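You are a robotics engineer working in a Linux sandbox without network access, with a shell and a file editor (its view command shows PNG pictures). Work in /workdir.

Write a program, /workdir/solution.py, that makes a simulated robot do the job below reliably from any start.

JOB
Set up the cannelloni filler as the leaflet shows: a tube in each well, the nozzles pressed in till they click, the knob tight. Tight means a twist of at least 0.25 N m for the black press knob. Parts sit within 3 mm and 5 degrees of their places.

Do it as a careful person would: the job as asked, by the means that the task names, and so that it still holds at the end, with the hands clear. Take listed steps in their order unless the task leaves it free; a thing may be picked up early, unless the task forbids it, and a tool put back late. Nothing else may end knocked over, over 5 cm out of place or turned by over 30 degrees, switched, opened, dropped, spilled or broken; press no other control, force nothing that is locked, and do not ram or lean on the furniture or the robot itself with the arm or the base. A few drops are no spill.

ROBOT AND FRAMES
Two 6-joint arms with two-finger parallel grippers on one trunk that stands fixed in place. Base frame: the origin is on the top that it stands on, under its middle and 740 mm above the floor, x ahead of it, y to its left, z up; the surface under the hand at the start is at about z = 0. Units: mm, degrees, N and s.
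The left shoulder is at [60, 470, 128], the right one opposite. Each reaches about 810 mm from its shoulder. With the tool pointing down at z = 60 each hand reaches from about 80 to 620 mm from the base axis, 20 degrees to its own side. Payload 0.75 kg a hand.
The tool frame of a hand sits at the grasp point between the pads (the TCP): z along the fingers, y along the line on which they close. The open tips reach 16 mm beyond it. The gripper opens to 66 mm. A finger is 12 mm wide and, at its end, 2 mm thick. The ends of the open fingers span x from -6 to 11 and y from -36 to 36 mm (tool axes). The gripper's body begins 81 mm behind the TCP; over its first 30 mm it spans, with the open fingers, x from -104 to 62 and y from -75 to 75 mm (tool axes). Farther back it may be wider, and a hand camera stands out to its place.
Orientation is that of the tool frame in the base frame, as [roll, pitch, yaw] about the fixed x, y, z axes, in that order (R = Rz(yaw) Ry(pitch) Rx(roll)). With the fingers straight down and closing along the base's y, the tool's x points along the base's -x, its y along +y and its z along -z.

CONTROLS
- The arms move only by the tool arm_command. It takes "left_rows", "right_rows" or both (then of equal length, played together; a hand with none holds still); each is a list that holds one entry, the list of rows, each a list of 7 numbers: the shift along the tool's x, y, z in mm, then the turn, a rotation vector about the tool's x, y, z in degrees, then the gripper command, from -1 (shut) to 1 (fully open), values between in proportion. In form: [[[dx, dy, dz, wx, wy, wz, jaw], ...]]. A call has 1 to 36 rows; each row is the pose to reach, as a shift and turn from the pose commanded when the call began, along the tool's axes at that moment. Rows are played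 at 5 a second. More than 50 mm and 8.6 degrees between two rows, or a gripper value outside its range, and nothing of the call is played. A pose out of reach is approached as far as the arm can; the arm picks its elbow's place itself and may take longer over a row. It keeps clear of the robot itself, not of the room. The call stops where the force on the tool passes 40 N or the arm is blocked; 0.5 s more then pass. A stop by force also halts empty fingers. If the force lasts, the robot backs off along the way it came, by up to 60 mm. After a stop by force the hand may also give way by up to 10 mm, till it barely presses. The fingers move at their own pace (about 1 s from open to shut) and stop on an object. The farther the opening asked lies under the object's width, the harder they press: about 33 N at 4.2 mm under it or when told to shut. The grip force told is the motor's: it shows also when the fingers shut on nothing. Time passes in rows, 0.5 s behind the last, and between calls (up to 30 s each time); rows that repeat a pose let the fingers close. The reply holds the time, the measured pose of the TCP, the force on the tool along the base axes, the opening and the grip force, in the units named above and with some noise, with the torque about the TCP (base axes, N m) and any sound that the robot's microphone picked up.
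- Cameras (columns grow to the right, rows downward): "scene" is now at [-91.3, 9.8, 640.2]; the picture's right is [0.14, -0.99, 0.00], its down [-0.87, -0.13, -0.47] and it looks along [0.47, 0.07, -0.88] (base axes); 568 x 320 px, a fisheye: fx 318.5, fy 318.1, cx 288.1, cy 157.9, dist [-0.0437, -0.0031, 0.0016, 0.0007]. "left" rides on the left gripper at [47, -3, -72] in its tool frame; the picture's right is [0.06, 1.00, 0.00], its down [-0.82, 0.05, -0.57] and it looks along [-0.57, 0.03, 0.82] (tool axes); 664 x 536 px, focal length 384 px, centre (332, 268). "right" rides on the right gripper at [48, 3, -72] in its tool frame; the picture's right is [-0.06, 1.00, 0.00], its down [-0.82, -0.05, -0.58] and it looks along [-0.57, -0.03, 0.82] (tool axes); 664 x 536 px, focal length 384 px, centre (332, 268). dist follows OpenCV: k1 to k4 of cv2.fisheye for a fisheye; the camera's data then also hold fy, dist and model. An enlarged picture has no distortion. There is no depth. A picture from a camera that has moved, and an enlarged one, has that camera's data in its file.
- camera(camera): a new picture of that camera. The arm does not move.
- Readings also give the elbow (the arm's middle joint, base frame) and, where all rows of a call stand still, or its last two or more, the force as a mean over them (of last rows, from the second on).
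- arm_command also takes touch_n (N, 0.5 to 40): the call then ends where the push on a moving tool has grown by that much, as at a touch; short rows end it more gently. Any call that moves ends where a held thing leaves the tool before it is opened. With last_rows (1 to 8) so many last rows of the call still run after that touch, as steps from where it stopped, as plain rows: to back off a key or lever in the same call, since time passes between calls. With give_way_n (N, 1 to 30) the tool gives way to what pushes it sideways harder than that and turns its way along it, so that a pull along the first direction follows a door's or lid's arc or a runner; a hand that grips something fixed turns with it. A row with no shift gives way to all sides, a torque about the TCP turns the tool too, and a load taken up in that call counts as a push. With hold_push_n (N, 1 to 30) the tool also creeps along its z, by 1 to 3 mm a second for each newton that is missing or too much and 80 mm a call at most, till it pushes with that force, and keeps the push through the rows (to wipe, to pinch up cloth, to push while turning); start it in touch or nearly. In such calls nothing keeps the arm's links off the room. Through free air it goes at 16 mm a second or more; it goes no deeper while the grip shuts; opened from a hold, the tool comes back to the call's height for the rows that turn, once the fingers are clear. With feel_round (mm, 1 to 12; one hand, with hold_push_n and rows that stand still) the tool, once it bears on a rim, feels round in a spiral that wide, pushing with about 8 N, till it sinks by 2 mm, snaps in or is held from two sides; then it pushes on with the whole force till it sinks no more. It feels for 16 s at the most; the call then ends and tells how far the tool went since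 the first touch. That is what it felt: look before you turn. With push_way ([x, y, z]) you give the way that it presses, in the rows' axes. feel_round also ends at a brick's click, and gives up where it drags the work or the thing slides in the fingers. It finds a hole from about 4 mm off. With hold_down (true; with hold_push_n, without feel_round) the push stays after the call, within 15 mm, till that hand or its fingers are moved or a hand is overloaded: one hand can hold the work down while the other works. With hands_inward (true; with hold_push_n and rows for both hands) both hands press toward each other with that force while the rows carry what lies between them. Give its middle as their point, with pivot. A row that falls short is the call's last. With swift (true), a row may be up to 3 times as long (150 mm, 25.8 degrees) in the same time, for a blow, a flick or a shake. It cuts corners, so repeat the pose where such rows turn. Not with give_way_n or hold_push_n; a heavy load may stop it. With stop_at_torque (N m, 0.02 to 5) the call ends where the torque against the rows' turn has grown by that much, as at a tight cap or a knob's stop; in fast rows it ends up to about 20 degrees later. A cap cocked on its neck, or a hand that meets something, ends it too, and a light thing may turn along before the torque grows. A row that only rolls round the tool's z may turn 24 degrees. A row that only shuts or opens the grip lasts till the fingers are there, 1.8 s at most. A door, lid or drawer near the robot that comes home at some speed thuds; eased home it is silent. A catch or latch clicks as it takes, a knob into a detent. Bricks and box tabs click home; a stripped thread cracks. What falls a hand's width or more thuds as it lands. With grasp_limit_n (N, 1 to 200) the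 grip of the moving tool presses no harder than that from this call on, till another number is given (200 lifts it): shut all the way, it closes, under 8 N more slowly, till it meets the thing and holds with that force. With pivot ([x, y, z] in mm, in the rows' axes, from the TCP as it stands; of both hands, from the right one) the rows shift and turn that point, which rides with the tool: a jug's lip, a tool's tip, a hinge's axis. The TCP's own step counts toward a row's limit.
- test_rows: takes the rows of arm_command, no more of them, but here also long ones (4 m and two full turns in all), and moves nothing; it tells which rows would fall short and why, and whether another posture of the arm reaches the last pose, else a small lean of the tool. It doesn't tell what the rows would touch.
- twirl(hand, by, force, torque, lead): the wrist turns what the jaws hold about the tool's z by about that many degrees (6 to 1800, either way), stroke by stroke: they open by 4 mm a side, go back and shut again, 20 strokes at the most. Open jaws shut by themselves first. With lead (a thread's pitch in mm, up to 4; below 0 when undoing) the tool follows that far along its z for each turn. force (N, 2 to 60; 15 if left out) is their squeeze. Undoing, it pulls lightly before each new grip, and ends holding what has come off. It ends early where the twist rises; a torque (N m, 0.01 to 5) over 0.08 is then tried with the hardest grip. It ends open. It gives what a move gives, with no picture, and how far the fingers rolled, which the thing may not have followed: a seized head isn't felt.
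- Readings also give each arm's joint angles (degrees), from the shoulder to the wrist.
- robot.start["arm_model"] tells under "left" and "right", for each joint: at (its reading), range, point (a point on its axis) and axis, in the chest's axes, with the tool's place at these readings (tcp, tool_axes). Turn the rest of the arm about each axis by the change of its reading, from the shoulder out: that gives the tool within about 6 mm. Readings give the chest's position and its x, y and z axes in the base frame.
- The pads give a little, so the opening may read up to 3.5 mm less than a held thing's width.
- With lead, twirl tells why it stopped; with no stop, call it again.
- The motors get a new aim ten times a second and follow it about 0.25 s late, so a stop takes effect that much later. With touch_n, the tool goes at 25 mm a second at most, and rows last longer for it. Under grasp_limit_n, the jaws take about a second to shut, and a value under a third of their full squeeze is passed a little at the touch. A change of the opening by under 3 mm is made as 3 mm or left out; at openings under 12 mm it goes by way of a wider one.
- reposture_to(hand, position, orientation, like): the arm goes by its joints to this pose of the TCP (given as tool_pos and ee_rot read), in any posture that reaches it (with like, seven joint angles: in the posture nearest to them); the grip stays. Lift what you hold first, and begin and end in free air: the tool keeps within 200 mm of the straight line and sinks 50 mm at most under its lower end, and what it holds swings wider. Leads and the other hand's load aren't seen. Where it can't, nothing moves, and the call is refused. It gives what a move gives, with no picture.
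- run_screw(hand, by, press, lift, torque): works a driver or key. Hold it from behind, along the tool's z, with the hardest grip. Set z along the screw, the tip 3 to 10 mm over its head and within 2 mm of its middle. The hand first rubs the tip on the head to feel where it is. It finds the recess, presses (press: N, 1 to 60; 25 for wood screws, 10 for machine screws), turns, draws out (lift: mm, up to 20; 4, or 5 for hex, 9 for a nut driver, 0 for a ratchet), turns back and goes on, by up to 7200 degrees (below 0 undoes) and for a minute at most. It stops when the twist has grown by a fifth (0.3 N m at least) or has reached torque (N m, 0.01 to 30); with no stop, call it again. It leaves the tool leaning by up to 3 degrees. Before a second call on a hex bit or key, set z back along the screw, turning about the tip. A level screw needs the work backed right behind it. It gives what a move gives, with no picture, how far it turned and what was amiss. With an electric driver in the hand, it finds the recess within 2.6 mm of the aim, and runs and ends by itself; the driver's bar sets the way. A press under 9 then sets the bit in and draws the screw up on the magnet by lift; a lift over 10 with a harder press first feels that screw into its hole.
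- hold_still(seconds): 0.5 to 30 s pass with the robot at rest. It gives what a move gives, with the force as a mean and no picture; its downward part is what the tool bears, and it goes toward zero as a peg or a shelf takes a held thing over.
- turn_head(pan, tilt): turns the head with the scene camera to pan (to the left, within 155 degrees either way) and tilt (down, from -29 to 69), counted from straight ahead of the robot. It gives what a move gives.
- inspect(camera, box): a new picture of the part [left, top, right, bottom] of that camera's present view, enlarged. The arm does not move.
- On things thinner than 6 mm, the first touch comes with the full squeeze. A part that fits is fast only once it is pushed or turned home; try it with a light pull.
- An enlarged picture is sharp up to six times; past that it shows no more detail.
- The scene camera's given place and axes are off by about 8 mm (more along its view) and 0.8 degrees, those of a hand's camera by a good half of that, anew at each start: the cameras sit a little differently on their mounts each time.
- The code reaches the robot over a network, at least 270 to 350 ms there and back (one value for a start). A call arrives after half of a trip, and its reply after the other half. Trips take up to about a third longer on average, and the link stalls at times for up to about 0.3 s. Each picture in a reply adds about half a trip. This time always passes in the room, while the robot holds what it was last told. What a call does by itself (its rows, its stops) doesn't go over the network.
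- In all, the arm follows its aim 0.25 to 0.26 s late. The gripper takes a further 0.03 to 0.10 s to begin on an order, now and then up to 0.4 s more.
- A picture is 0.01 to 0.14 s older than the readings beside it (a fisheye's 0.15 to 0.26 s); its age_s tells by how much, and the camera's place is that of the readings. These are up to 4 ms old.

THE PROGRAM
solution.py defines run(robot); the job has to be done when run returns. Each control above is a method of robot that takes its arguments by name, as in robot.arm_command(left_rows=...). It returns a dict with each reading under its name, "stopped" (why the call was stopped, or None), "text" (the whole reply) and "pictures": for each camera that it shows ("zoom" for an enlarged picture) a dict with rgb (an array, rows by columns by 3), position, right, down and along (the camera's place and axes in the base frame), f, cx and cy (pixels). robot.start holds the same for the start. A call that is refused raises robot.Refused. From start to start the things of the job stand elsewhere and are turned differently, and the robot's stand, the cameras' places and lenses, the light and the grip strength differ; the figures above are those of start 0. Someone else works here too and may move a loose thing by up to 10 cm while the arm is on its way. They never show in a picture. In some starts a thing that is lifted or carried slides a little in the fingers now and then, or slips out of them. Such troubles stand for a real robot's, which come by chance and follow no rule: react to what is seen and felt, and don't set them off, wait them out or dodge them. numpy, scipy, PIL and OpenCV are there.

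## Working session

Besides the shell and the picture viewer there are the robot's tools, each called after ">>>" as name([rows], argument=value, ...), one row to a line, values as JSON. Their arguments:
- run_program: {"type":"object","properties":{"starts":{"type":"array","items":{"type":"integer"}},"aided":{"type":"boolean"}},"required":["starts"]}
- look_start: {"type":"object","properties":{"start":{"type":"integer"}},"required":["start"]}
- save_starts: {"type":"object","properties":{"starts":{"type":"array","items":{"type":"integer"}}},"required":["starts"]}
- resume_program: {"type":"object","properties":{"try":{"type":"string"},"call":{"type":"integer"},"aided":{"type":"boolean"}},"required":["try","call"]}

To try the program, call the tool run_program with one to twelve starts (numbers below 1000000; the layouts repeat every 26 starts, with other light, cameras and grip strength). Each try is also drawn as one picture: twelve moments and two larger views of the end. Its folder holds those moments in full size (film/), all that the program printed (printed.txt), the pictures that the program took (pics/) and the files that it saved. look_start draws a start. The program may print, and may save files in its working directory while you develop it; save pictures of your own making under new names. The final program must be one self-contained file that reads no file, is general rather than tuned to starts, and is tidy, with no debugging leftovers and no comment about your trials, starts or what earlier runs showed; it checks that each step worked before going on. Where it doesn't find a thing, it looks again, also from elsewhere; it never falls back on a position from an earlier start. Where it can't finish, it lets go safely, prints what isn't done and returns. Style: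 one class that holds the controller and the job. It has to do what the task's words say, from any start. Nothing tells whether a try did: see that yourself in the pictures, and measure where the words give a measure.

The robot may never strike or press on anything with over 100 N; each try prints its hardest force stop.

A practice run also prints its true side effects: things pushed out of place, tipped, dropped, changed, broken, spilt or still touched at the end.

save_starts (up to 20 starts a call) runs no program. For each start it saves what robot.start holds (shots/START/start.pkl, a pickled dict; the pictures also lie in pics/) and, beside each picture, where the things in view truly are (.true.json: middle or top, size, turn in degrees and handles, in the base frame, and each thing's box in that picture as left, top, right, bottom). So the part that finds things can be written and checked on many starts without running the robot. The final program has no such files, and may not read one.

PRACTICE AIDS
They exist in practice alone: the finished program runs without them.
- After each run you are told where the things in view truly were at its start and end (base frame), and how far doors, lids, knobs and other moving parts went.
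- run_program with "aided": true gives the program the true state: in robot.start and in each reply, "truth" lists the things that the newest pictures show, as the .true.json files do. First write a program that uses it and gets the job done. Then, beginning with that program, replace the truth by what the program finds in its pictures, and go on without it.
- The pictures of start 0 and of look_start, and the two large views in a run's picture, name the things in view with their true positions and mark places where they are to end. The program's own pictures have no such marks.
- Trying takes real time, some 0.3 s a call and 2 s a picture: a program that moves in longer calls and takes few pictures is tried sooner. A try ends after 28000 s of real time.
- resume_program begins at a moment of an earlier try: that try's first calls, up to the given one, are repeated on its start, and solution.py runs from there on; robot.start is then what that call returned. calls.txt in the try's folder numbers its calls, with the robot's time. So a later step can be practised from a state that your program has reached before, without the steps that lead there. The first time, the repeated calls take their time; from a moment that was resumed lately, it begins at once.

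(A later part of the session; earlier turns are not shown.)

```bash
cd /workdir && cat src/2_vision.py
```

```text
# ---- Vision: fitting the shapes' edges to the edges in a picture.

def table_pixels(hue, saturation):
    """Where a picture has the table's green. The limits widen where the light or the camera tints it."""
    greenish = (hue > 30) & (hue < 95) & (saturation > 30)
    tint, depth = np.median([hue[greenish], saturation[greenish]], 1) if greenish.any() else (55, 75)
    return (hue > np.clip(tint - 13, 30, 36)) & (hue < np.clip(tint + 20, 85, 95)) & (saturation > min(0.7 * depth, 45))


def make_view(picture, pose, blockers=()):
    """A picture with the camera's pose, and the (shape, pose) pairs that may hide things in it."""
    rgb = np.ascontiguousarray(picture['rgb'][..., :3])
    hue, saturation, value = cv2.split(cv2.cvtColor(cv2.GaussianBlur(rgb, (0, 0), 0.8), cv2.COLOR_RGB2HSV))
    green = table_pixels(hue, saturation)
    red = ((hue < 9) | (hue > 168)) & (saturation > 120) & (value > 45)
    blue = (hue > 100) & (hue < 125) & (saturation > 130) & (value > 45)
    level = np.median(value[green]) if green.any() else 128
    colours = {'green': green, 'red': red, 'blue': blue, 'black': (value < 0.45 * level) & ~red & ~(green & (value > 35)),
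               'pale': ((value > 0.55 * level) | (hue < 32) & (saturation > 70) & (value > 25)) & ~green & ~red & ~blue,
               'brass': (hue > 8) & (hue < 32) & (saturation > 130) & (value > 35)}
    return Record(rgb=rgb, image=cv2.GaussianBlur(rgb.astype(np.float32), (0, 0), 0.8), colours=colours, fields={},
                  f=picture['f'], centre=np.array([picture['cx'], picture['cy']]) - 0.5, pose=pose, blockers=list(blockers))


def project(view, points):
    """The pixels of points, and whether each lies in the picture."""
    local = (points - view.pose[:3, 3]) @ view.pose[:3, :3]
    pixels = local[..., :2] / np.maximum(local[..., 2:], 1) * view.f + view.centre
    return pixels, ((pixels > 3) & (pixels < np.array(view.rgb.shape[1::-1]) - 4)).all(-1) & (local[..., 2] > 10)


def in_sight(view, points):
    seen = project(view, points)[1]
    for shape, pose in view.blockers:
        if seen.any() and not shape.clear:
            back = inverse(pose)
            seen[seen] = ~hides(shape, apply(back, points[seen]), apply(back, view.pose[:3, 3]), 0.8)
    return seen


def has_colour(view, colour, points, spread=1):
    mask = cv2.dilate(view.colours[colour].view(np.uint8), np.ones((spread, spread), np.uint8))
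    pixels, inside = project(view, points)
    column, row = np.moveaxis(np.where(inside[..., None], pixels, 0).round().astype(int), -1, 0)
    return (mask[row, column] > 0) & inside


def outline(view, shape, pose):
    """Points with tangents, in the shape's frame, along those of its edges that the view shows."""
    eye = apply(inverse(pose), view.pose[:3, 3])
    edges = [shape.edges]
    for x, y, z0, r0, z1, r1 in shape.cones:
        cosine = (r0 + (r1 - r0) / (z1 - z0) * (eye[Z] - z0)) / max(np.hypot(eye[X] - x, eye[Y] - y), 1e-6)
        for side in (-1, 1) if abs(cosine) < 0.95 else ():
            a = np.arctan2(eye[Y] - y, eye[X] - x) + side * np.arccos(cosine)
            ends = [(x + r * np.cos(a), y + r * np.sin(a), z) for z, r in ((z0, r0), (z1, r1))]
            edges.append(line(*ends, int(np.clip((z1 - z0) / 2.5, 3, 24))))
    edges = np.vstack(edges)
    if shape.solids.size and not shape.clear or len(shape.hulls) == 1:
        edges = edges[~hides(shape, edges[:, :3], eye, -0.3)]
    return edges[in_sight(view, apply(pose, edges[:, :3]))]


def edge_field(view, coarseness):
    """The direction of the edges, as a double angle, in a picture made so many times smaller."""
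    if coarseness not in view.fields:
        small = cv2.resize(view.image, None, fx=1 / coarseness, fy=1 / coarseness, interpolation=cv2.INTER_AREA)
        gx, gy = (cv2.Sobel(small, cv2.CV_32F, *axis) / 8 for axis in ((1, 0), (0, 1)))
        field = np.dstack([(gx * gx - gy * gy).sum(2), 2 * (gx * gy).sum(2)]) / ((gx * gx + gy * gy).sum(2) + 40)[..., None]
        view.fields[coarseness] = np.pad(cv2.GaussianBlur(field, (0, 0), 1.0), ((1, 1), (1, 1), (0, 0)))
    return view.fields[coarseness]


def rate(view, shape, poses, blur):
    """How well the picture's edges run along the shape's, to within blur mm, for many like poses."""
    edges = outline(view, shape, poses[0])
    if len(edges) < 12:
        return np.zeros(len(poses))
    edges = edges[np.linspace(0, len(edges) - 1, min(len(edges), 110)).astype(int)].astype(np.float32)
    poses = (inverse(view.pose) @ poses).astype(np.float32)
    points, tangents = apply(poses, edges[:, :3]), edges[:, 3:] @ poses[:, :3, :3].swapaxes(1, 2)
    coarseness = 2 ** (max(0, round(2 * np.log2(blur * view.f / max(points[0, :, Z].mean(), 30) / 1.5))) / 2)
    field = edge_field(view, coarseness)
    rays = points[..., :2] / np.maximum(points[..., 2:], 1)
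    dx, dy = np.moveaxis(tangents[..., :2] - rays * tangents[..., 2:], -1, 0)
    cells = ((rays * view.f + view.centre + 0.5) / coarseness + 1).astype(int)
    found = field[cells[..., 1].clip(0, field.shape[0] - 1), cells[..., 0].clip(0, field.shape[1] - 1)]
    return ((found[..., 0] * (dy * dy - dx * dx) - 2 * found[..., 1] * dx * dy) / (dx * dx + dy * dy + 1e-9)).mean(1)


def nearest_edges(view, pixels, normals, reach):
    """How far along each normal the likeliest edge lies, and whether there is one."""
    steps = np.arange(-reach - 1, reach + 1.01, 0.5)
    profile = 0
    for aside in (-1.5, 0, 1.5):
        at = pixels[:, None] + steps[:, None] * normals[:, None] + aside * normals[:, None, ::-1] * [-1, 1]
        profile = profile + cv2.remap(view.image, at.astype(np.float32), None, cv2.INTER_LINEAR,
                                      borderMode=cv2.BORDER_REPLICATE) / 3
    slope, steps = norm(profile[:, 2:] - profile[:, :-2], axis=2), steps[1:-1]
    middle = slope[:, 1:-1]
    peaks = (middle >= slope[:, 2:]) & (middle > slope[:, :-2]) & (middle > 3.5)
    merit = peaks * np.minimum(middle, 25) * np.exp(-0.5 * (steps[1:-1] / (0.8 * reach)) ** 2)
    best, each = merit.argmax(1) + 1, np.arange(len(pixels))
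    a, b, c = (slope[each, best + k] for k in (-1, 0, 1))
    return steps[best] + 0.25 * (a - c) / np.minimum(a - 2 * b + c, -1e-6), merit.max(1) > 0


def refine(view, shape, guess, frame, sigma, start=np.zeros(6), reaches=(8, 6, 5, 4, 3, 3, 2, 2)):
    """Fits a pose that differs from the guess by about sigma along and about the axes of the frame."""
    change, weight, rest = np.array(start, float), 1 / np.square(sigma), inverse(frame) @ guess
    fit = Record(pose=guess, share=0.0, count=0, merit=0.0, change=change, information=np.zeros((6, 6)))
    for reach in reaches:
        moved = frame @ twist(change)
        pose = moved @ rest
        edges = outline(view, shape, pose)
        if len(edges) < 12:
            return fit
        points = apply(pose, edges[:, :3])
        pixels = project(view, points)[0]
        normals = (project(view, points + 0.1 * edges[:, 3:] @ pose[:3, :3].T)[0] - pixels)[:, ::-1] * [1, -1]
        normals /= norm(normals, axis=1, keepdims=True) + 1e-9
        offsets, found = nearest_edges(view, pixels, normals, reach)
        trust = found * np.clip(1 - (offsets / reach) ** 2, 0, 1) ** 2
        depth = (points - view.pose[:3, 3]) @ view.pose[:3, Z]
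        pull = np.c_[normals * view.f, -(normals * (pixels - view.centre)).sum(1)] @ view.pose[:3, :3].T / depth[:, None]

        def slopes(axes, origin):
            return np.c_[pull @ axes, np.radians(np.cross(points - origin, pull)) @ axes]
        j = slopes(frame[:3, :3], moved[:3, 3])
        change += np.linalg.solve(j.T @ (j * trust[:, None]) + np.diag(weight), j.T @ (trust * offsets) - weight * change)
    j, hits = slopes(pose[:3, :3], pose[:3, 3]), found & (abs(offsets) < 1.2)
    return Record(pose=frame @ twist(change) @ rest, share=hits.mean(), count=hits.sum(), change=change,
                  merit=hits.sum() - 0.5 * (~hits).sum() - weight @ change ** 2, information=j.T @ (j * trust[:, None]))


def locate(view, shape, guess, frame, sigma, blur=2.0, tries=2500):
    """As refine, after a search through many poses round the guess."""
    noise = np.random.default_rng(0).normal(size=(tries, 6)) * sigma
    noise[0] = 0
    rest = inverse(frame) @ guess
    scores = rate(view, shape, frame @ twist(noise) @ rest, blur)
    starts = []
    for seed in noise[np.argsort(-scores)[:8]]:
        near = seed + 0.2 * noise[:tries // 12]
        scores = rate(view, shape, frame @ twist(near) @ rest, blur / 2)
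        starts.append((scores.max(), near[scores.argmax()]))
    starts = [np.zeros(6)] + [start for _, start in sorted(starts, key=lambda pair: -pair[0])[:4]]
    return max((refine(view, shape, guess, frame, sigma, start) for start in starts), key=lambda fit: fit.merit)


def about_middle(shape, pose):
    """The frame at a shape's middle, with the base frame's axes."""
    return shift(*apply(pose, shape.middle))


def overturned(shape, pose):
    return pose @ shift(*shape.middle) @ turn(Y, 180) @ shift(*-shape.middle)


def at_rest(shape, pose):
    """Whether a pose is one in which the shape lies on the table."""
    return any(abs(tilt_of(pose) - tilt) < 4 and abs(apply(pose, shape.middle)[Z] - height) < 4 for tilt, height in shape.rests)


def resting(shape, rest, yaw=0.0):
    """The pose of a shape that lies on the table over the origin."""
    return shift(z=rest[1]) @ turn(Z, yaw) @ turn(Y, rest[0]) @ shift(*-shape.middle)


def grid(area, spacing):
    return np.stack(np.meshgrid(np.arange(*area[:2], spacing), np.arange(*area[2:], spacing), [0.0]), -1).reshape(-1, 3)


def area_round(point, reach):
    return (point[:2, None] + [-reach, reach]).ravel()


def spacing_for(shape):
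    return 3.0 if shape.radius < 60 else 5.0


def relief(things, area):
    """A function that tells how high the (shape, pose) pairs rise at points of the area: -inf where there is none."""
    cells = grid(area, 2.0)
    heights = np.full(len(cells), -np.inf, np.float32)
    for shape, pose in things:
        skin = apply(pose, shape.skin)
        near = np.flatnonzero(((cells > skin.min(0)) & (cells < skin.max(0)))[:, :2].all(1))
        for z in np.arange(1, skin[:, Z].max(), 2) if len(near) else ():
            inside = near[distance(shape, apply(inverse(pose), cells[near] + [0, 0, z])) < 0.5]
            heights[inside] = heights[inside].clip(z + 1)
    heights = heights.reshape(-1, len(np.arange(*area[:2], 2.0)))
    return lambda x, y: heights[((y - area[2] + 1) / 2).astype(int).clip(0, heights.shape[0] - 1),
                                ((x - area[0] + 1) / 2).astype(int).clip(0, heights.shape[1] - 1)]


def table_poses(view, shape, rests, area, yaws=None):
    """The ways that the shape may lie on the table: each a pose over the origin, and its likely shifts."""
    spacing = spacing_for(shape)
    spots = grid(area, spacing)
    for rest in rests:
        period = shape.spin if rest[0] in (0, 180) else 180 if shape.reversible else 360
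        hub = apply(resting(shape, rest), shape.marks[0]) if rest[0] in (0, 180) else np.array([0, 0, rest[1]])
        spread = 2 * int(view.f * (spacing + shape.spin / 8) / norm(view.pose[:3, 3])) + 3
        likely = spots[has_colour(view, shape.colour, spots + hub, spread)] if shape.radius < 60 else spots[project(view, spots)[1]]
        for yaw in np.arange(0, max(period, 1), 120 * spacing / shape.radius) if yaws is None else yaws:
            yield resting(shape, rest, yaw), likely


def perched_poses(view, shape, things, area):
    """As table_poses, for the ways that it may lie on the other things or lean on them."""
    spacing, small = spacing_for(shape), shape.radius < 60
    ground = relief(things, area + shape.radius * np.array([-1, 1, -1, 1]))
    spots = grid(area, spacing)
    columns = spots[:, None] + np.arange(10, 200, 6)[:, None] * [0, 0, 1]
    spots = spots[(has_colour(view, shape.colour, columns) if small else project(view, columns)[1]).any(1)].astype(np.float32)
    step = 140 * spacing / shape.radius
    for tilt in np.arange(0, shape.lean + step / 2, step) if len(spots) else ():
        for yaw in np.linspace(0, 360, 1 + int(360 * abs(np.sin(np.radians(tilt))) / step), endpoint=False):
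            pose = resting(shape, (tilt, 0), yaw)
            x, y, z = apply(pose, shape.skin).astype(np.float32).T
            under = z < np.percentile(z, 60)
            heights = (ground(spots[:, :1] + x[under], spots[:, 1:2] + y[under]) - z[under]).max(1)
            yield pose, np.c_[spots[:, :2], heights.clip(-z.min())][heights > -z.min() - 3]


def sightings(view, shape, candidates):
    """The few of the candidate poses that the picture bears out best."""
    scored = []
    for pose, likely in candidates:
        marks, rays = apply(pose, shape.marks), likely + pose[:3, 3] - view.pose[:3, 3]
        if shape.clear:  # seen edge-on, its rims would match any straight line
            likely = likely[abs(rays @ pose[:3, Z]) > 0.3 * norm(rays, axis=1)]
        near = likely[has_colour(view, shape.colour, likely[:, None] + marks[::len(marks) // 2], 5).any(1)]
        share = has_colour(view, shape.colour, near[:, None] + marks, 5).mean(1)
        keep = share > max(0.45, 0.7 * share.max(initial=0) if shape.count == 1 else 0)
        if shape.colour == 'black':  # as are the fingers, and the shade inside other things
            keep[keep] = in_sight(view, near[keep, None] + marks).mean(1) > 0.3
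        near, share = near[keep], share[keep]
        cells = (near[:, :2] // 90) @ [1, 1000]
        for cell in np.unique(cells):
            order = np.flatnonzero(cells == cell)
            order = order[np.argsort(-share[order], kind='stable')][:300]
            poses = shift(*near[order].T) @ pose
            scores = rate(view, shape, poses, 0.7 * spacing_for(shape)) * share[order]
            scored += [(scores[i], poses[i]) for i in np.argsort(-scores)[:10] if scores[i] > 0.15]
    best = []
    for _, pose in sorted(scored, key=lambda pair: -pair[0]):
        if len(best) < (14 if shape.radius < 60 else 4) and not any(alike(shape, pose, other) for other in best):
            best.append(pose)
    return best


def alike(shape, pose, other):
    """Whether two poses lead to the same fit. The knob's ends are too alike to be told apart before that."""
    facing = pose[:3, Z] @ other[:3, Z]
    return norm(apply(pose - other, shape.middle)) < 14 and (facing > -0.5 or shape is not SHAPES['knob'])


def quality(view, shape, fit):
    """From 0 to 1: how well the picture's edges and colours bear a fit out."""
    eye = apply(inverse(fit.pose), view.pose[:3, 3]) - shape.middle
    if shape is SHAPES['knob'] and abs(eye[Z]) < 0.27 * norm(eye) and not stands_free(view, shape, fit.pose):
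        return 0.0  # edge-on, it matches any dark strip
    marks = apply(fit.pose, shape.marks)
    marks = marks[in_sight(view, marks)]
    colour = has_colour(view, shape.colour, marks, 3).mean() if len(marks) else 0.5
    return fit.share * colour * rate(view, shape, fit.pose[None], 0.3)[0].clip(0) ** 0.5 * min(1, fit.count / 25)


def hub_agrees(view, pose):
    """From -1 to 1: whether the picture has brass where the knob, at this pose, would show its hub."""
    eye = apply(inverse(pose), view.pose[:3, 3])
    brass = has_colour(view, 'brass', apply(pose, circle(7.2, 0)[:, :3]), 3).mean()
    return (eye[Z] < -0.3 * norm(eye)) * (2 * brass - 1)


def stands_free(view, shape, pose):
    """Whether the picture shows the table all round a shape's outline, and not inside it."""
    inside = np.zeros(view.rgb.shape[:2], np.uint8)
    cv2.fillConvexPoly(inside, silhouette(view, shape, pose), 1)
    ring = abs(cv2.distanceTransform(1 - inside, cv2.DIST_L2, 3) - 4) < 2
    green = view.colours['green']
    return inside.any() and ring.any() and green[ring].mean() > 0.85 and green[inside > 0].mean() < 0.3


def silhouette(view, shape, pose):
    return cv2.convexHull(project(view, apply(pose, shape.skin))[0].clip(-3000, 3000).astype(np.int32))


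def convincing(shape):
    """The quality that a fit needs; nothing else on the table is red."""
    return 0.33 if shape.colour == 'red' else 0.45


def unexplained(view, shape, twins=False):
    """The pixels of the shape's colour, less those of large known things that could be mistaken for it, or also of its twins."""
    mask = view.colours[shape.colour].astype(np.uint8)
    for other, pose in view.blockers:
        large = min(shape.radius, other.radius) > 60 and not other.clear
        if large and other.colour == shape.colour or twins and other is shape:
            cv2.fillConvexPoly(mask, silhouette(view, other, pose), 0)
    return mask > 0
```

>>> run_program(starts=[312,313,314,315,316,317,318,319,320,321,322,323])

```text
start 312: the program ran to its end; ended at 1239 s after 550 calls; force stops 0; side effects: none; picture: runs/081_start312/film.png
truly, at the start (base frame, mm): cannelloni tube middle [188.0, 134.0, 45.0], turned 156.0 degrees; cannelloni tube middle [390.0, 163.0, 45.0], turned -98.0 degrees; cannelloni tube middle [125.0, 296.0, 45.0], turned -52.0 degrees; cannelloni tube middle [295.0, 418.0, 45.0], turned -144.0 degrees; cannelloni tube middle [296.0, 527.0, 45.0], turned 85.0 degrees; cannelloni tube middle [188.0, 242.0, 45.0], turned 108.0 degrees; black spacer sleeve middle [163.0, -34.0, 48.0], turned 61.0 degrees; white nozzle disc middle [412.0, 295.0, 15.0], turned -95.0 degrees; clear barrel middle [286.0, -401.0, 28.0], turned 29.0 degrees; blue piston middle [435.0, -215.0, 20.0], turned -89.0 degrees; red nozzle middle [108.0, -78.0, 10.0], turned 87.0 degrees; red nozzle middle [486.0, -81.0, 10.0], turned -120.0 degrees; red nozzle middle [483.0, -431.0, 10.0], turned 107.0 degrees; red nozzle middle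 [554.0, -361.0, 10.0], turned -42.0 degrees; red nozzle middle [303.0, -271.0, 10.0], turned -156.0 degrees; red nozzle middle [181.0, -185.0, 10.0], turned -56.0 degrees
truly, at the end (base frame, mm): cannelloni tube middle [281.0, -16.0, 59.0], turned -132.0 degrees; cannelloni tube middle [281.0, 35.0, 59.0], turned -44.0 degrees; black spacer sleeve middle [325.0, 10.0, 62.0], turned 77.0 degrees; white nozzle disc middle [325.0, 10.0, 125.0], turned -91.0 degrees; clear barrel middle [325.0, 10.0, 145.0], turned -76.0 degrees; blue piston middle [325.0, 11.0, 160.0], turned -24.0 degrees; red nozzle middle [282.0, 36.0, 111.0], turned 158.0 degrees; red nozzle middle [369.0, 34.0, 111.0], turned 35.0 degrees; red nozzle middle [281.0, -14.0, 111.0], turned -144.0 degrees; red nozzle middle [324.0, -40.0, 111.0], turned -64.0 degrees; red nozzle middle [368.0, -16.0, 111.0], turned -40.0 degrees; red nozzle middle [326.0, 60.0, 111.0], turned 63.0 degrees; black press knob middle [325.0, 10.0, 189.0], turned 64.0 degrees; nozzle block middle [265.0, -190.0, 17.0], turned -90.0 degrees
The filler is set up.

start 313: the program ran to its end; ended at 1068 s after 490 calls; force stops 0; side effects: none; picture: runs/081_start313/film.png
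truly, at the start (base frame, mm): cannelloni tube middle [79.0, -54.0, 45.0], turned 173.0 degrees; cannelloni tube middle [312.0, 338.0, 45.0], turned -42.0 degrees; cannelloni tube middle [156.0, 302.0, 45.0], turned -57.0 degrees; cannelloni tube middle [461.0, 287.0, 45.0], turned -176.0 degrees; cannelloni tube middle [255.0, 75.0, 45.0], turned -121.0 degrees; cannelloni tube middle [282.0, 155.0, 45.0], turned -162.0 degrees; black spacer sleeve middle [468.0, -10.0, 48.0], turned 44.0 degrees; white nozzle disc middle [418.0, 157.0, 15.0], turned -90.0 degrees; clear barrel middle [304.0, -600.0, 28.0], turned 115.0 degrees; blue piston middle [413.0, -285.0, 20.0], turned -157.0 degrees; red nozzle middle [164.0, 10.0, 10.0], turned 86.0 degrees; red nozzle middle [162.0, -381.0, 10.0], turned 85.0 degrees; red nozzle middle [80.0, -199.0, 10.0], turned -80.0 degrees; red nozzle middle [356.0, -412.0, 10.0], turned 116.0 degrees; red nozzle middle [131.0, -136.0, 10.0], turned 156.0 degrees; red nozzle middle [136.0, -203.0, 10.0], turned -64.0 degrees
truly, at the end (base frame, mm): cannelloni tube middle [369.0, -114.0, 59.0], turned 150.0 degrees; cannelloni tube middle [282.0, -65.0, 59.0], turned -26.0 degrees; cannelloni tube middle [324.0, -40.0, 59.0], turned 39.0 degrees; cannelloni tube middle [282.0, -116.0, 59.0], turned -76.0 degrees; black spacer sleeve middle [325.0, -90.0, 62.0], turned 73.0 degrees; white nozzle disc middle [325.0, -90.0, 125.0], turned 149.0 degrees; clear barrel middle [325.0, -89.0, 145.0], turned -7.0 degrees; blue piston middle [325.0, -90.0, 160.0], turned -179.0 degrees; red nozzle middle [325.0, -40.0, 111.0], turned 108.0 degrees; red nozzle middle [281.0, -115.0, 111.0], turned 164.0 degrees; red nozzle middle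 [368.0, -65.0, 111.0], turned 74.0 degrees; red nozzle middle [324.0, -140.0, 111.0], turned -65.0 degrees; red nozzle middle [282.0, -65.0, 111.0], turned 134.0 degrees; red nozzle middle [368.0, -115.0, 111.0], turned -43.0 degrees; black press knob middle [325.0, -90.0, 189.0], turned -15.0 degrees; nozzle block middle [265.0, -290.0, 17.0], turned -90.0 degrees
The filler is set up.

start 314: the program ran to its end; ended at 1120 s after 498 calls; force stops 0; side effects: none; picture: runs/081_start314/film.png
truly, at the start (base frame, mm): cannelloni tube middle [421.0, 455.0, 45.0], turned -173.0 degrees; cannelloni tube middle [187.0, 211.0, 45.0], turned -168.0 degrees; cannelloni tube middle [360.0, 436.0, 45.0], turned 127.0 degrees; cannelloni tube middle [268.0, 380.0, 45.0], turned 0.0 degrees; cannelloni tube middle [278.0, 536.0, 45.0], turned -109.0 degrees; cannelloni tube middle [280.0, 180.0, 45.0], turned 109.0 degrees; black spacer sleeve middle [486.0, 53.0, 48.0], turned 136.0 degrees; white nozzle disc middle [470.0, 255.0, 15.0], turned -82.0 degrees; clear barrel middle [446.0, -449.0, 28.0], turned -125.0 degrees; blue piston middle [441.0, -235.0, 20.0], turned -85.0 degrees; red nozzle middle [107.0, 11.0, 10.0], turned 170.0 degrees; red nozzle middle [194.0, -41.0, 10.0], turned -30.0 degrees; red nozzle middle [156.0, 65.0, 10.0], turned -66.0 degrees; red nozzle middle [150.0, -113.0, 10.0], turned -2.0 degrees; red nozzle middle [463.0, -113.0, 10.0], turned 68.0 degrees; red nozzle middle [97.0, -192.0, 10.0], turned 11.0 degrees
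truly, at the end (base frame, mm): cannelloni tube middle [280.0, 35.0, 59.0], turned 103.0 degrees; cannelloni tube middle [282.0, -14.0, 59.0], turned 92.0 degrees; white nozzle disc middle [325.0, 10.0, 125.0], turned -91.0 degrees; clear barrel middle [325.0, 10.0, 145.0], turned -171.0 degrees; blue piston middle [325.0, 10.0, 160.0], turned -20.0 degrees; red nozzle middle [369.0, 34.0, 111.0], turned 45.0 degrees; red nozzle middle [325.0, -40.0, 111.0], turned -71.0 degrees; red nozzle middle [282.0, -15.0, 111.0], turned -159.0 degrees; red nozzle middle [368.0, -16.0, 111.0], turned -38.0 degrees; red nozzle middle [282.0, 35.0, 111.0], turned 152.0 degrees; black press knob middle [325.0, 10.0, 189.0], turned 143.0 degrees; nozzle block middle [265.0, -190.0, 17.0], turned -90.0 degrees
The filler is set up.

start 315: the program ran to its end; ended at 1271 s after 580 calls; force stops 0; side effects: none; picture: runs/081_start315/film.png
truly, at the start (base frame, mm): cannelloni tube middle [297.0, 184.0, 45.0], turned -29.0 degrees; cannelloni tube middle [487.0, 285.0, 45.0], turned 92.0 degrees; cannelloni tube middle [153.0, 366.0, 45.0], turned -111.0 degrees; cannelloni tube middle [208.0, 269.0, 45.0], turned -135.0 degrees; cannelloni tube middle [375.0, 354.0, 45.0], turned 83.0 degrees; cannelloni tube middle [191.0, 49.0, 45.0], turned 81.0 degrees; black spacer sleeve middle [227.0, 189.0, 48.0], turned -63.0 degrees; white nozzle disc middle [425.0, 149.0, 15.0], turned -85.0 degrees; clear barrel middle [271.0, -490.0, 28.0], turned -70.0 degrees; blue piston middle [409.0, -282.0, 20.0], turned -89.0 degrees; red nozzle middle [142.0, -204.0, 10.0], turned 167.0 degrees; red nozzle middle [515.0, -459.0, 10.0], turned 50.0 degrees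; red nozzle middle [162.0, -286.0, 10.0], turned 167.0 degrees; red nozzle middle [477.0, 12.0, 10.0], turned 43.0 degrees; red nozzle middle [295.0, 67.0, 10.0], turned 83.0 degrees; red nozzle middle [543.0, -342.0, 10.0], turned -85.0 degrees
truly, at the end (base frame, mm): cannelloni tube middle [369.0, -114.0, 59.0], turned 28.0 degrees; cannelloni tube middle [369.0, -65.0, 59.0], turned -39.0 degrees; cannelloni tube middle [327.0, -40.0, 59.0], turned 49.0 degrees; cannelloni tube middle [281.0, -65.0, 59.0], turned -66.0 degrees; cannelloni tube middle [283.0, -114.0, 59.0], turned -15.0 degrees; cannelloni tube middle [324.0, -140.0, 59.0], turned 88.0 degrees; white nozzle disc middle [325.0, -90.0, 125.0], turned -29.0 degrees; clear barrel middle [325.0, -90.0, 145.0], turned -179.0 degrees; blue piston middle [325.0, -90.0, 160.0], turned -102.0 degrees; red nozzle middle [326.0, -140.0, 111.0], turned -86.0 degrees; red nozzle middle [369.0, -114.0, 111.0], turned -59.0 degrees; red nozzle middle [282.0, -115.0, 111.0], turned -154.0 degrees; red nozzle middle [282.0, -65.0, 111.0], turned 132.0 degrees; red nozzle middle [325.0, -40.0, 111.0], turned 97.0 degrees; red nozzle middle [368.0, -64.0, 111.0], turned 64.0 degrees; black press knob middle [325.0, -90.0, 189.0], turned -40.0 degrees
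Setback: the left arm does not reach so far.
The filler is set up.

start 316: the program ran to its end; ended at 1257 s after 558 calls; force stops 0; side effects: none; picture: runs/081_start316/film.png
truly, at the start (base frame, mm): cannelloni tube middle [128.0, 173.0, 45.0], turned -30.0 degrees; cannelloni tube middle [397.0, 416.0, 45.0], turned 9.0 degrees; cannelloni tube middle [191.0, 478.0, 45.0], turned 31.0 degrees; cannelloni tube middle [215.0, 388.0, 45.0], turned 91.0 degrees; cannelloni tube middle [447.0, 135.0, 45.0], turned 174.0 degrees; cannelloni tube middle [194.0, 229.0, 45.0], turned -132.0 degrees; black spacer sleeve middle [265.0, 400.0, 48.0], turned -96.0 degrees; white nozzle disc middle [445.0, 245.0, 15.0], turned -90.0 degrees; clear barrel middle [295.0, -464.0, 28.0], turned -41.0 degrees; blue piston middle [431.0, -262.0, 20.0], turned -74.0 degrees; red nozzle middle [177.0, 130.0, 10.0], turned -107.0 degrees; red nozzle middle [135.0, -184.0, 10.0], turned -95.0 degrees; red nozzle middle [386.0, -126.0, 10.0], turned -98.0 degrees; red nozzle middle [157.0, -107.0, 10.0], turned -55.0 degrees; red nozzle middle [459.0, 51.0, 10.0], turned 149.0 degrees; red nozzle middle [500.0, -57.0, 10.0], turned 98.0 degrees
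truly, at the end (base frame, mm): cannelloni tube middle [281.0, 34.0, 59.0], turned -177.0 degrees; cannelloni tube middle [282.0, -14.0, 59.0], turned -5.0 degrees; white nozzle disc middle [325.0, 10.0, 125.0], turned -89.0 degrees; clear barrel middle [325.0, 9.0, 145.0], turned -159.0 degrees; blue piston middle [325.0, 9.0, 160.0], turned 9.0 degrees; red nozzle middle [368.0, 36.0, 111.0], turned 58.0 degrees; red nozzle middle [281.0, 34.0, 111.0], turned 152.0 degrees; red nozzle middle [369.0, -14.0, 111.0], turned -5.0 degrees; red nozzle middle [282.0, -16.0, 111.0], turned -157.0 degrees; black press knob middle [325.0, 10.0, 189.0], turned 31.0 degrees; nozzle block middle [265.0, -190.0, 17.0], turned -90.0 degrees
The filler is set up.

start 317: the program ran to its end; ended at 1218 s after 565 calls; force stops 0; side effects: none; picture: runs/081_start317/film.png
truly, at the start (base frame, mm): cannelloni tube middle [308.0, 113.0, 45.0], turned 180.0 degrees; cannelloni tube middle [166.0, 31.0, 45.0], turned -140.0 degrees; cannelloni tube middle [177.0, -53.0, 45.0], turned -126.0 degrees; cannelloni tube middle [216.0, 121.0, 45.0], turned -170.0 degrees; cannelloni tube middle [402.0, 308.0, 45.0], turned 1.0 degrees; cannelloni tube middle [144.0, 161.0, 45.0], turned -41.0 degrees; black spacer sleeve middle [502.0, 308.0, 48.0], turned 63.0 degrees; white nozzle disc middle [421.0, 172.0, 15.0], turned -92.0 degrees; clear barrel middle [430.0, -573.0, 28.0], turned 74.0 degrees; blue piston middle [412.0, -295.0, 20.0], turned -66.0 degrees; red nozzle middle [79.0, -320.0, 10.0], turned 126.0 degrees; red nozzle middle [93.0, -260.0, 10.0], turned -129.0 degrees; red nozzle middle [172.0, -153.0, 10.0], turned -35.0 degrees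; red nozzle middle [387.0, 38.0, 10.0], turned -13.0 degrees; red nozzle middle [145.0, -317.0, 10.0], turned 100.0 degrees; red nozzle middle [154.0, -229.0, 10.0], turned 148.0 degrees
truly, at the end (base frame, mm): cannelloni tube middle [282.0, -115.0, 59.0], turned -88.0 degrees; cannelloni tube middle [369.0, -114.0, 59.0], turned -132.0 degrees; cannelloni tube middle [323.0, -140.0, 59.0], turned -158.0 degrees; cannelloni tube middle [281.0, -65.0, 59.0], turned -132.0 degrees; cannelloni tube middle [326.0, -39.0, 59.0], turned 22.0 degrees; white nozzle disc middle [325.0, -90.0, 125.0], turned 149.0 degrees; clear barrel middle [324.0, -89.0, 145.0], turned -139.0 degrees; blue piston middle [324.0, -90.0, 160.0], turned -86.0 degrees; red nozzle middle [282.0, -65.0, 111.0], turned 149.0 degrees; red nozzle middle [369.0, -66.0, 111.0], turned 50.0 degrees; red nozzle middle [324.0, -140.0, 111.0], turned -74.0 degrees; red nozzle middle [281.0, -115.0, 111.0], turned -127.0 degrees; red nozzle middle [326.0, -40.0, 111.0], turned 163.0 degrees; red nozzle middle [368.0, -116.0, 111.0], turned -40.0 degrees; black press knob middle [325.0, -90.0, 189.0], turned -124.0 degrees; nozzle block middle [265.0, -290.0, 17.0], turned -90.0 degrees
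The filler is set up.

start 318: the program ran to its end; ended at 1247 s after 545 calls; force stops 0; side effects: none; picture: runs/081_start318/film.png
truly, at the start (base frame, mm): cannelloni tube middle [245.0, 228.0, 45.0], turned -26.0 degrees; cannelloni tube middle [115.0, -116.0, 45.0], turned 5.0 degrees; cannelloni tube middle [249.0, 293.0, 45.0], turned -150.0 degrees; cannelloni tube middle [378.0, 56.0, 45.0], turned 100.0 degrees; cannelloni tube middle [299.0, 114.0, 45.0], turned -50.0 degrees; cannelloni tube middle [490.0, -4.0, 45.0], turned 131.0 degrees; black spacer sleeve middle [418.0, 125.0, 48.0], turned -109.0 degrees; white nozzle disc middle [492.0, 279.0, 15.0], turned -7.0 degrees; clear barrel middle [320.0, -525.0, 28.0], turned -163.0 degrees; blue piston middle [443.0, -277.0, 20.0], turned 77.0 degrees; red nozzle middle [85.0, -247.0, 10.0], turned -164.0 degrees; red nozzle middle [259.0, 48.0, 10.0], turned -26.0 degrees; red nozzle middle [189.0, -114.0, 10.0], turned -172.0 degrees; red nozzle middle [463.0, -104.0, 10.0], turned 148.0 degrees; red nozzle middle [136.0, -332.0, 10.0], turned -161.0 degrees; red nozzle middle [469.0, -442.0, 10.0], turned 31.0 degrees
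truly, at the end (base frame, mm): cannelloni tube middle [281.0, -116.0, 59.0], turned 72.0 degrees; cannelloni tube middle [326.0, -140.0, 59.0], turned -17.0 degrees; cannelloni tube middle [280.0, -65.0, 59.0], turned -107.0 degrees; cannelloni tube middle [369.0, -114.0, 59.0], turned -142.0 degrees; cannelloni tube middle [324.0, -41.0, 59.0], turned 53.0 degrees; white nozzle disc middle [325.0, -90.0, 125.0], turned -88.0 degrees; clear barrel middle [325.0, -91.0, 145.0], turned 72.0 degrees; blue piston middle [325.0, -90.0, 160.0], turned 78.0 degrees; red nozzle middle [326.0, -140.0, 111.0], turned -48.0 degrees; red nozzle middle [367.0, -63.0, 111.0], turned 96.0 degrees; red nozzle middle [323.0, -40.0, 111.0], turned 122.0 degrees; red nozzle middle [282.0, -116.0, 111.0], turned -154.0 degrees; red nozzle middle [281.0, -66.0, 111.0], turned 141.0 degrees; black press knob middle [325.0, -90.0, 189.0], turned -123.0 degrees; nozzle block middle [265.0, -290.0, 17.0], turned -90.0 degrees; filler foot middle [325.0, -90.0, 99.0], turned -90.0 degrees
The filler is set up.

start 319: the program ran to its end; ended at 1248 s after 555 calls; force stops 0; side effects: none; picture: runs/081_start319/film.png
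truly, at the start (base frame, mm): cannelloni tube middle [370.0, 54.0, 45.0], turned 155.0 degrees; cannelloni tube middle [200.0, 58.0, 45.0], turned -161.0 degrees; cannelloni tube middle [176.0, 325.0, 45.0], turned -84.0 degrees; cannelloni tube middle [214.0, 276.0, 45.0], turned 113.0 degrees; cannelloni tube middle [406.0, 280.0, 45.0], turned -42.0 degrees; cannelloni tube middle [197.0, 225.0, 45.0], turned -160.0 degrees; black spacer sleeve middle [438.0, 106.0, 48.0], turned 65.0 degrees; white nozzle disc middle [560.0, 250.0, 15.0], turned -78.0 degrees; clear barrel middle [341.0, -482.0, 28.0], turned -34.0 degrees; blue piston middle [444.0, -290.0, 20.0], turned -85.0 degrees; red nozzle middle [466.0, -49.0, 10.0], turned -43.0 degrees; red nozzle middle [69.0, -326.0, 10.0], turned 37.0 degrees; red nozzle middle [508.0, -467.0, 10.0], turned 93.0 degrees; red nozzle middle [479.0, -153.0, 10.0], turned 116.0 degrees; red nozzle middle [196.0, -127.0, 10.0], turned 8.0 degrees; red nozzle middle [264.0, 49.0, 10.0], turned 178.0 degrees
truly, at the end (base frame, mm): cannelloni tube middle [368.0, -115.0, 59.0], turned -120.0 degrees; cannelloni tube middle [325.0, -39.0, 59.0], turned 17.0 degrees; cannelloni tube middle [282.0, -114.0, 59.0], turned -125.0 degrees; cannelloni tube middle [282.0, -66.0, 59.0], turned -100.0 degrees; white nozzle disc middle [325.0, -91.0, 125.0], turned -150.0 degrees; clear barrel middle [325.0, -90.0, 145.0], turned -144.0 degrees; blue piston middle [325.0, -90.0, 160.0], turned -95.0 degrees; red nozzle middle [368.0, -65.0, 111.0], turned 60.0 degrees; red nozzle middle [281.0, -66.0, 111.0], turned 124.0 degrees; red nozzle middle [325.0, -141.0, 111.0], turned -70.0 degrees; red nozzle middle [282.0,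 -116.0, 111.0], turned -146.0 degrees; red nozzle middle [368.0, -115.0, 111.0], turned -40.0 degrees; red nozzle middle [325.0, -41.0, 111.0], turned 79.0 degrees; black press knob middle [325.0, -90.0, 189.0], turned -42.0 degrees; nozzle block middle [265.0, -290.0, 17.0], turned -90.0 degrees; filler foot middle [325.0, -90.0, 99.0], turned -90.0 degrees
Setback: the piston is not where it was.
The filler is set up.

start 320: the program ran to its end; ended at 1219 s after 523 calls; force stops 0; side effects: none; picture: runs/081_start320/film.png
truly, at the start (base frame, mm): cannelloni tube middle [355.0, 375.0, 45.0], turned 64.0 degrees; cannelloni tube middle [412.0, 474.0, 45.0], turned 98.0 degrees; cannelloni tube middle [44.0, 236.0, 45.0], turned 160.0 degrees; cannelloni tube middle [266.0, 426.0, 45.0], turned 133.0 degrees; cannelloni tube middle [272.0, 140.0, 45.0], turned 142.0 degrees; cannelloni tube middle [455.0, 375.0, 45.0], turned -23.0 degrees; black spacer sleeve middle [272.0, 190.0, 48.0], turned -96.0 degrees; white nozzle disc middle [433.0, 234.0, 15.0], turned -91.0 degrees; clear barrel middle [236.0, -397.0, 28.0], turned 17.0 degrees; blue piston middle [443.0, -174.0, 20.0], turned -91.0 degrees; red nozzle middle [124.0, -31.0, 10.0], turned -172.0 degrees; red nozzle middle [484.0, 14.0, 10.0], turned 76.0 degrees; red nozzle middle [480.0, -293.0, 10.0], turned -7.0 degrees; red nozzle middle [168.0, -126.0, 10.0], turned -67.0 degrees; red nozzle middle [390.0, -298.0, 10.0], turned -110.0 degrees; red nozzle middle [378.0, -383.0, 10.0], turned -161.0 degrees
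truly, at the end (base frame, mm): cannelloni tube middle [326.0, -41.0, 59.0], turned -165.0 degrees; cannelloni tube middle [281.0, 34.0, 59.0], turned -54.0 degrees; cannelloni tube middle [282.0, -16.0, 59.0], turned -122.0 degrees; white nozzle disc middle [325.0, 11.0, 125.0], turned -91.0 degrees; clear barrel middle [326.0, 11.0, 145.0], turned -99.0 degrees; blue piston middle [325.0, 11.0, 160.0], turned -166.0 degrees; red nozzle middle [369.0, 35.0, 111.0], turned 53.0 degrees; red nozzle middle [325.0, -39.0, 111.0], turned -71.0 degrees; red nozzle middle [326.0, 61.0, 111.0], turned 74.0 degrees; red nozzle middle [368.0, -15.0, 111.0], turned -45.0 degrees; red nozzle middle [282.0, -14.0, 111.0], turned -147.0 degrees; black press knob middle [325.0, 10.0, 189.0], turned -120.0 degrees; nozzle block middle [265.0, -190.0, 17.0], turned -90.0 degrees
Setback: the nozzle is not where it was.
The filler is set up.

start 321: the program ran to its end; ended at 1181 s after 537 calls; force stops 0; side effects: none; picture: runs/081_start321/film.png
truly, at the start (base frame, mm): cannelloni tube middle [149.0, 290.0, 45.0], turned 4.0 degrees; cannelloni tube middle [355.0, 120.0, 45.0], turned 91.0 degrees; cannelloni tube middle [208.0, 383.0, 45.0], turned 158.0 degrees; cannelloni tube middle [74.0, 313.0, 45.0], turned -174.0 degrees; cannelloni tube middle [306.0, 125.0, 45.0], turned 43.0 degrees; cannelloni tube middle [82.0, 12.0, 45.0], turned -153.0 degrees; black spacer sleeve middle [148.0, 146.0, 48.0], turned 107.0 degrees; white nozzle disc middle [407.0, 322.0, 15.0], turned -156.0 degrees; clear barrel middle [251.0, -502.0, 28.0], turned -43.0 degrees; blue piston middle [384.0, -248.0, 20.0], turned -88.0 degrees; red nozzle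 middle [36.0, -303.0, 10.0], turned -146.0 degrees; red nozzle middle [245.0, -363.0, 10.0], turned -58.0 degrees; red nozzle middle [117.0, -350.0, 10.0], turned -55.0 degrees; red nozzle middle [89.0, -100.0, 10.0], turned -106.0 degrees; red nozzle middle [431.0, -6.0, 10.0], turned -97.0 degrees; red nozzle middle [288.0, -227.0, 10.0], turned -88.0 degrees
truly, at the end (base frame, mm): cannelloni tube middle [231.0, -15.0, 59.0], turned 94.0 degrees; cannelloni tube middle [232.0, -66.0, 59.0], turned 75.0 degrees; cannelloni tube middle [275.0, -91.0, 59.0], turned -171.0 degrees; white nozzle disc middle [275.0, -41.0, 125.0], turned -150.0 degrees; clear barrel middle [276.0, -39.0, 145.0], turned -158.0 degrees; blue piston middle [275.0, -40.0, 160.0], turned -98.0 degrees; red nozzle middle [276.0, -91.0, 111.0], turned -60.0 degrees; red nozzle middle [232.0, -66.0, 111.0], turned -131.0 degrees; red nozzle middle [319.0, -65.0, 111.0], turned -56.0 degrees; red nozzle middle [275.0, 9.0, 111.0], turned 12.0 degrees; red nozzle middle [318.0, -15.0, 111.0], turned 45.0 degrees; red nozzle middle [232.0, -16.0, 111.0], turned 140.0 degrees; black press knob middle [275.0, -40.0, 189.0], turned -87.0 degrees; nozzle block middle [215.0, -240.0, 17.0], turned -90.0 degrees
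The filler is set up.

start 322: the program ran to its end; ended at 1142 s after 530 calls; force stops 0; side effects: none; picture: runs/081_start322/film.png
truly, at the start (base frame, mm): cannelloni tube middle [250.0, 121.0, 45.0], turned 70.0 degrees; cannelloni tube middle [408.0, 51.0, 45.0], turned -21.0 degrees; cannelloni tube middle [387.0, 353.0, 45.0], turned 83.0 degrees; cannelloni tube middle [258.0, 182.0, 45.0], turned 24.0 degrees; cannelloni tube middle [449.0, -20.0, 45.0], turned 12.0 degrees; cannelloni tube middle [110.0, 86.0, 45.0], turned 10.0 degrees; black spacer sleeve middle [167.0, -179.0, 48.0], turned 132.0 degrees; white nozzle disc middle [416.0, 210.0, 15.0], turned 15.0 degrees; clear barrel middle [236.0, -539.0, 28.0], turned 89.0 degrees; blue piston middle [446.0, -273.0, 20.0], turned -96.0 degrees; red nozzle middle [301.0, -409.0, 10.0], turned -47.0 degrees; red nozzle middle [271.0, 33.0, 10.0], turned -9.0 degrees; red nozzle middle [16.0, -249.0, 10.0], turned -111.0 degrees; red nozzle middle [147.0, -251.0, 10.0], turned 140.0 degrees; red nozzle middle [334.0, -254.0, 10.0], turned 114.0 degrees; red nozzle middle [112.0, -128.0, 10.0], turned 171.0 degrees
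truly, at the end (base frame, mm): cannelloni tube middle [369.0, -65.0, 59.0], turned 111.0 degrees; cannelloni tube middle [369.0, -114.0, 59.0], turned 94.0 degrees; cannelloni tube middle [281.0, -66.0, 59.0], turned -76.0 degrees; cannelloni tube middle [282.0, -116.0, 59.0], turned 109.0 degrees; cannelloni tube middle [325.0, -140.0, 59.0], turned 55.0 degrees; cannelloni tube middle [324.0, -41.0, 59.0], turned 78.0 degrees; white nozzle disc middle [325.0, -90.0, 125.0], turned -90.0 degrees; clear barrel middle [323.0, -91.0, 145.0], turned -19.0 degrees; blue piston middle [325.0, -91.0, 160.0], turned -106.0 degrees; red nozzle middle [325.0, -140.0, 111.0], turned -63.0 degrees; red nozzle middle [368.0, -65.0, 111.0], turned -103.0 degrees; red nozzle middle [282.0, -116.0, 111.0], turned -152.0 degrees; red nozzle middle [281.0, -66.0, 111.0], turned 161.0 degrees; black press knob middle [325.0, -90.0, 189.0], turned -75.0 degrees; nozzle block middle [265.0, -290.0, 17.0], turned -90.0 degrees; filler foot middle [325.0, -90.0, 99.0], turned -90.0 degrees
Setback: the fingers missed the knob.
The filler is set up.

start 323: the program ran to its end; ended at 1193 s after 533 calls; force stops 0; side effects: none; picture: runs/081_start323/film.png
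truly, at the start (base frame, mm): cannelloni tube middle [395.0, 92.0, 45.0], turned 134.0 degrees; cannelloni tube middle [248.0, 336.0, 45.0], turned -177.0 degrees; cannelloni tube middle [84.0, 318.0, 45.0], turned -72.0 degrees; cannelloni tube middle [335.0, 344.0, 45.0], turned -42.0 degrees; cannelloni tube middle [262.0, 159.0, 45.0], turned -154.0 degrees; cannelloni tube middle [71.0, 165.0, 45.0], turned 177.0 degrees; black spacer sleeve middle [128.0, 194.0, 48.0], turned -10.0 degrees; white nozzle disc middle [458.0, 248.0, 15.0], turned -2.0 degrees; clear barrel middle [242.0, -520.0, 28.0], turned 111.0 degrees; blue piston middle [406.0, -271.0, 20.0], turned -97.0 degrees; red nozzle middle [360.0, -488.0, 10.0], turned -173.0 degrees; red nozzle middle [467.0, -112.0, 10.0], turned -52.0 degrees; red nozzle middle [95.0, -285.0, 10.0], turned 81.0 degrees; red nozzle middle [135.0, -47.0, 10.0], turned 155.0 degrees; red nozzle middle [420.0, -557.0, 10.0], turned -115.0 degrees; red nozzle middle [574.0, -361.0, 10.0], turned -32.0 degrees
truly, at the end (base frame, mm): cannelloni tube middle [281.0, -115.0, 59.0], turned -71.0 degrees; cannelloni tube middle [324.0, -41.0, 59.0], turned 66.0 degrees; cannelloni tube middle [282.0, -65.0, 59.0], turned -123.0 degrees; white nozzle disc middle [325.0, -90.0, 125.0], turned -91.0 degrees; clear barrel middle [325.0, -89.0, 145.0], turned -9.0 degrees; blue piston middle [325.0, -90.0, 160.0], turned -117.0 degrees; red nozzle middle [368.0, -116.0, 111.0], turned -44.0 degrees; red nozzle middle [282.0, -65.0, 111.0], turned 121.0 degrees; red nozzle middle [325.0, -40.0, 111.0], turned 93.0 degrees; red nozzle middle [368.0, -66.0, 111.0], turned 79.0 degrees; red nozzle middle [324.0, -140.0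, 111.0], turned -65.0 degrees; red nozzle middle [281.0, -115.0, 111.0], turned -145.0 degrees; black press knob middle [325.0, -90.0, 189.0], turned 2.0 degrees; nozzle block middle [265.0, -290.0, 17.0], turned -90.0 degrees; filler foot middle [325.0, -90.0, 99.0], turned -90.0 degrees
The filler is set up.
```

View /workdir/runs/081_start322/film.png

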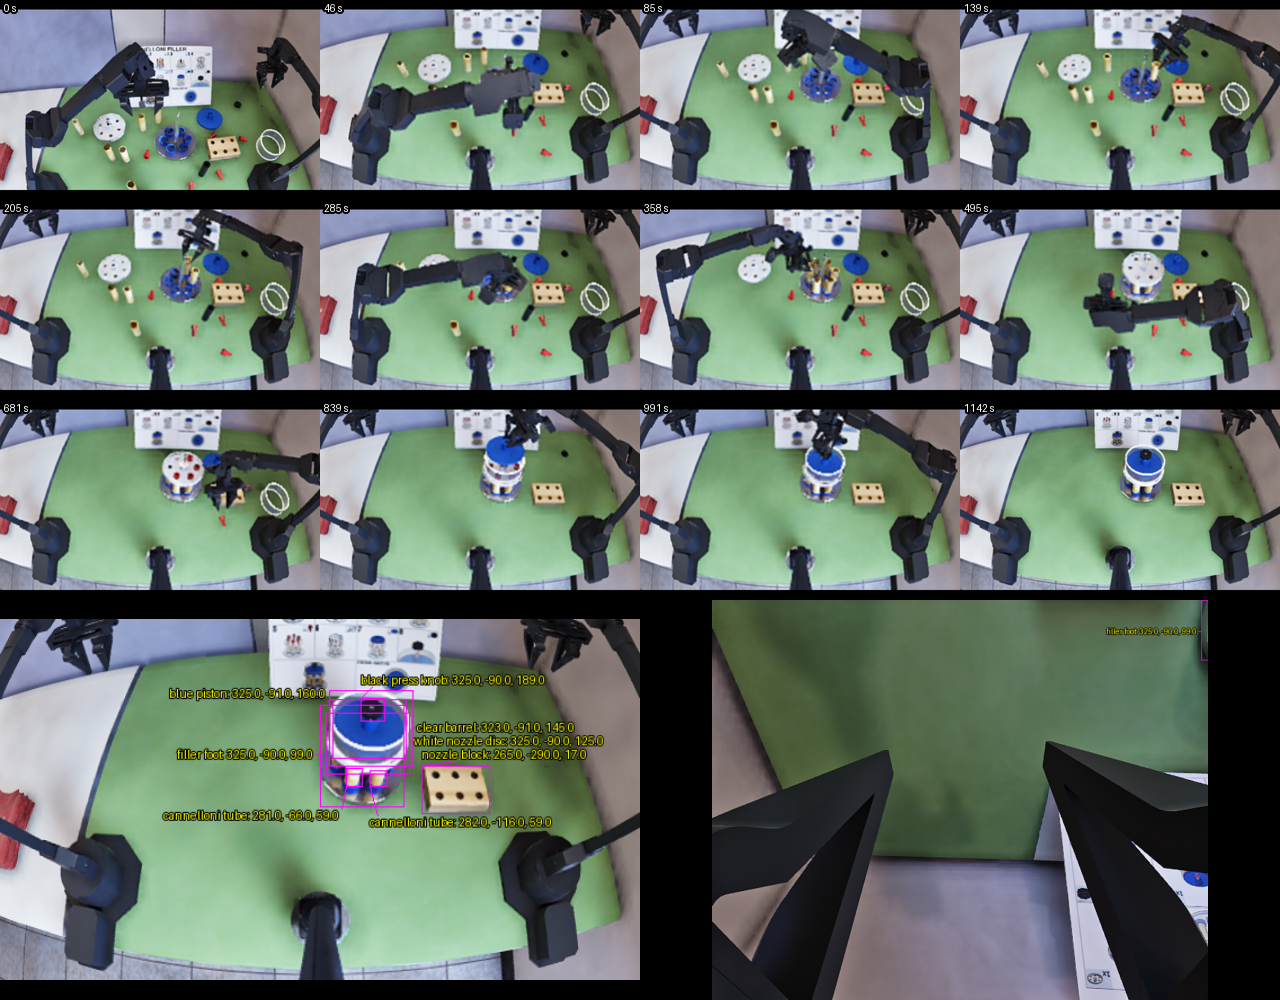

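```bash
cd /workdir && ls runs/081_start322 runs/081_start322/film; ls runs/081_start322/pics | wc -l; ls runs/081_start322/pics | grep png | tail -30; tail -5 runs/081_start322/calls.txt | cut -c1-300; cat runs/081_start322/printed.txt
```

```text
runs/081_start322:
calls.txt
film
film.png
pics
printed.txt
solution.py

runs/081_start322/film:
00_0s.png
01_46s.png
02_85s.png
03_139s.png
04_205s.png
05_285s.png
06_358s.png
07_495s.png
08_681s.png
09_839s.png
10_991s.png
11_1142s.png
222
405_right.png
407_right.png
413_right.png
416_right.png
423_right.png
424_right.png
428_right.png
431_right.png
438_right.png
441_right.png
449_right.png
452_right.png
454_right.png
463_zoom.png
464_zoom.png
465_zoom.png
468_right.png
473_right.png
475_right.png
480_right.png
483_right.png
486_right.png
498_right.png
508_right.png
520_right.png
531_right.png
542_right.png
552_right.png
564_right.png
578_right.png
526 1133.7 s reposture_to
527 1134.7 s reposture_to
528 1139.2 s arm_command
529 1140.2 s reposture_to
530 1141.4 s reposture_to
Setback: the fingers missed the knob.
The filler is set up.
```

```bash
cd /workdir && python - <<'E'
import cv2,glob,numpy as np
ims=[]
for n in ['452_right','454_right','465_zoom','468_right','473_right','475_right','480_right','578_right']:
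    im=cv2.resize(cv2.imread('runs/081_start322/pics/%s.png'%n),(415,335)); cv2.putText(im,n,(5,20),0,.6,(0,255,255),2); ims.append(im)
cv2.imwrite('v/k322.png',np.vstack([np.hstack(ims[:4]),np.hstack(ims[4:])]))
ims=[]
for s in range(312,324):
    f=sorted(glob.glob('runs/081_start%d/film/*.png'%s))[-1]
    im=cv2.imread(f); im=cv2.resize(im,(568,320)); cv2.putText(im,str(s),(5,20),0,.6,(0,255,255),2); ims.append(im)
cv2.imwrite('v/ends081.png',np.vstack([np.hstack(ims[i:i+3]) for i in range(0,12,3)]))
E
```

```text
(no output)
```

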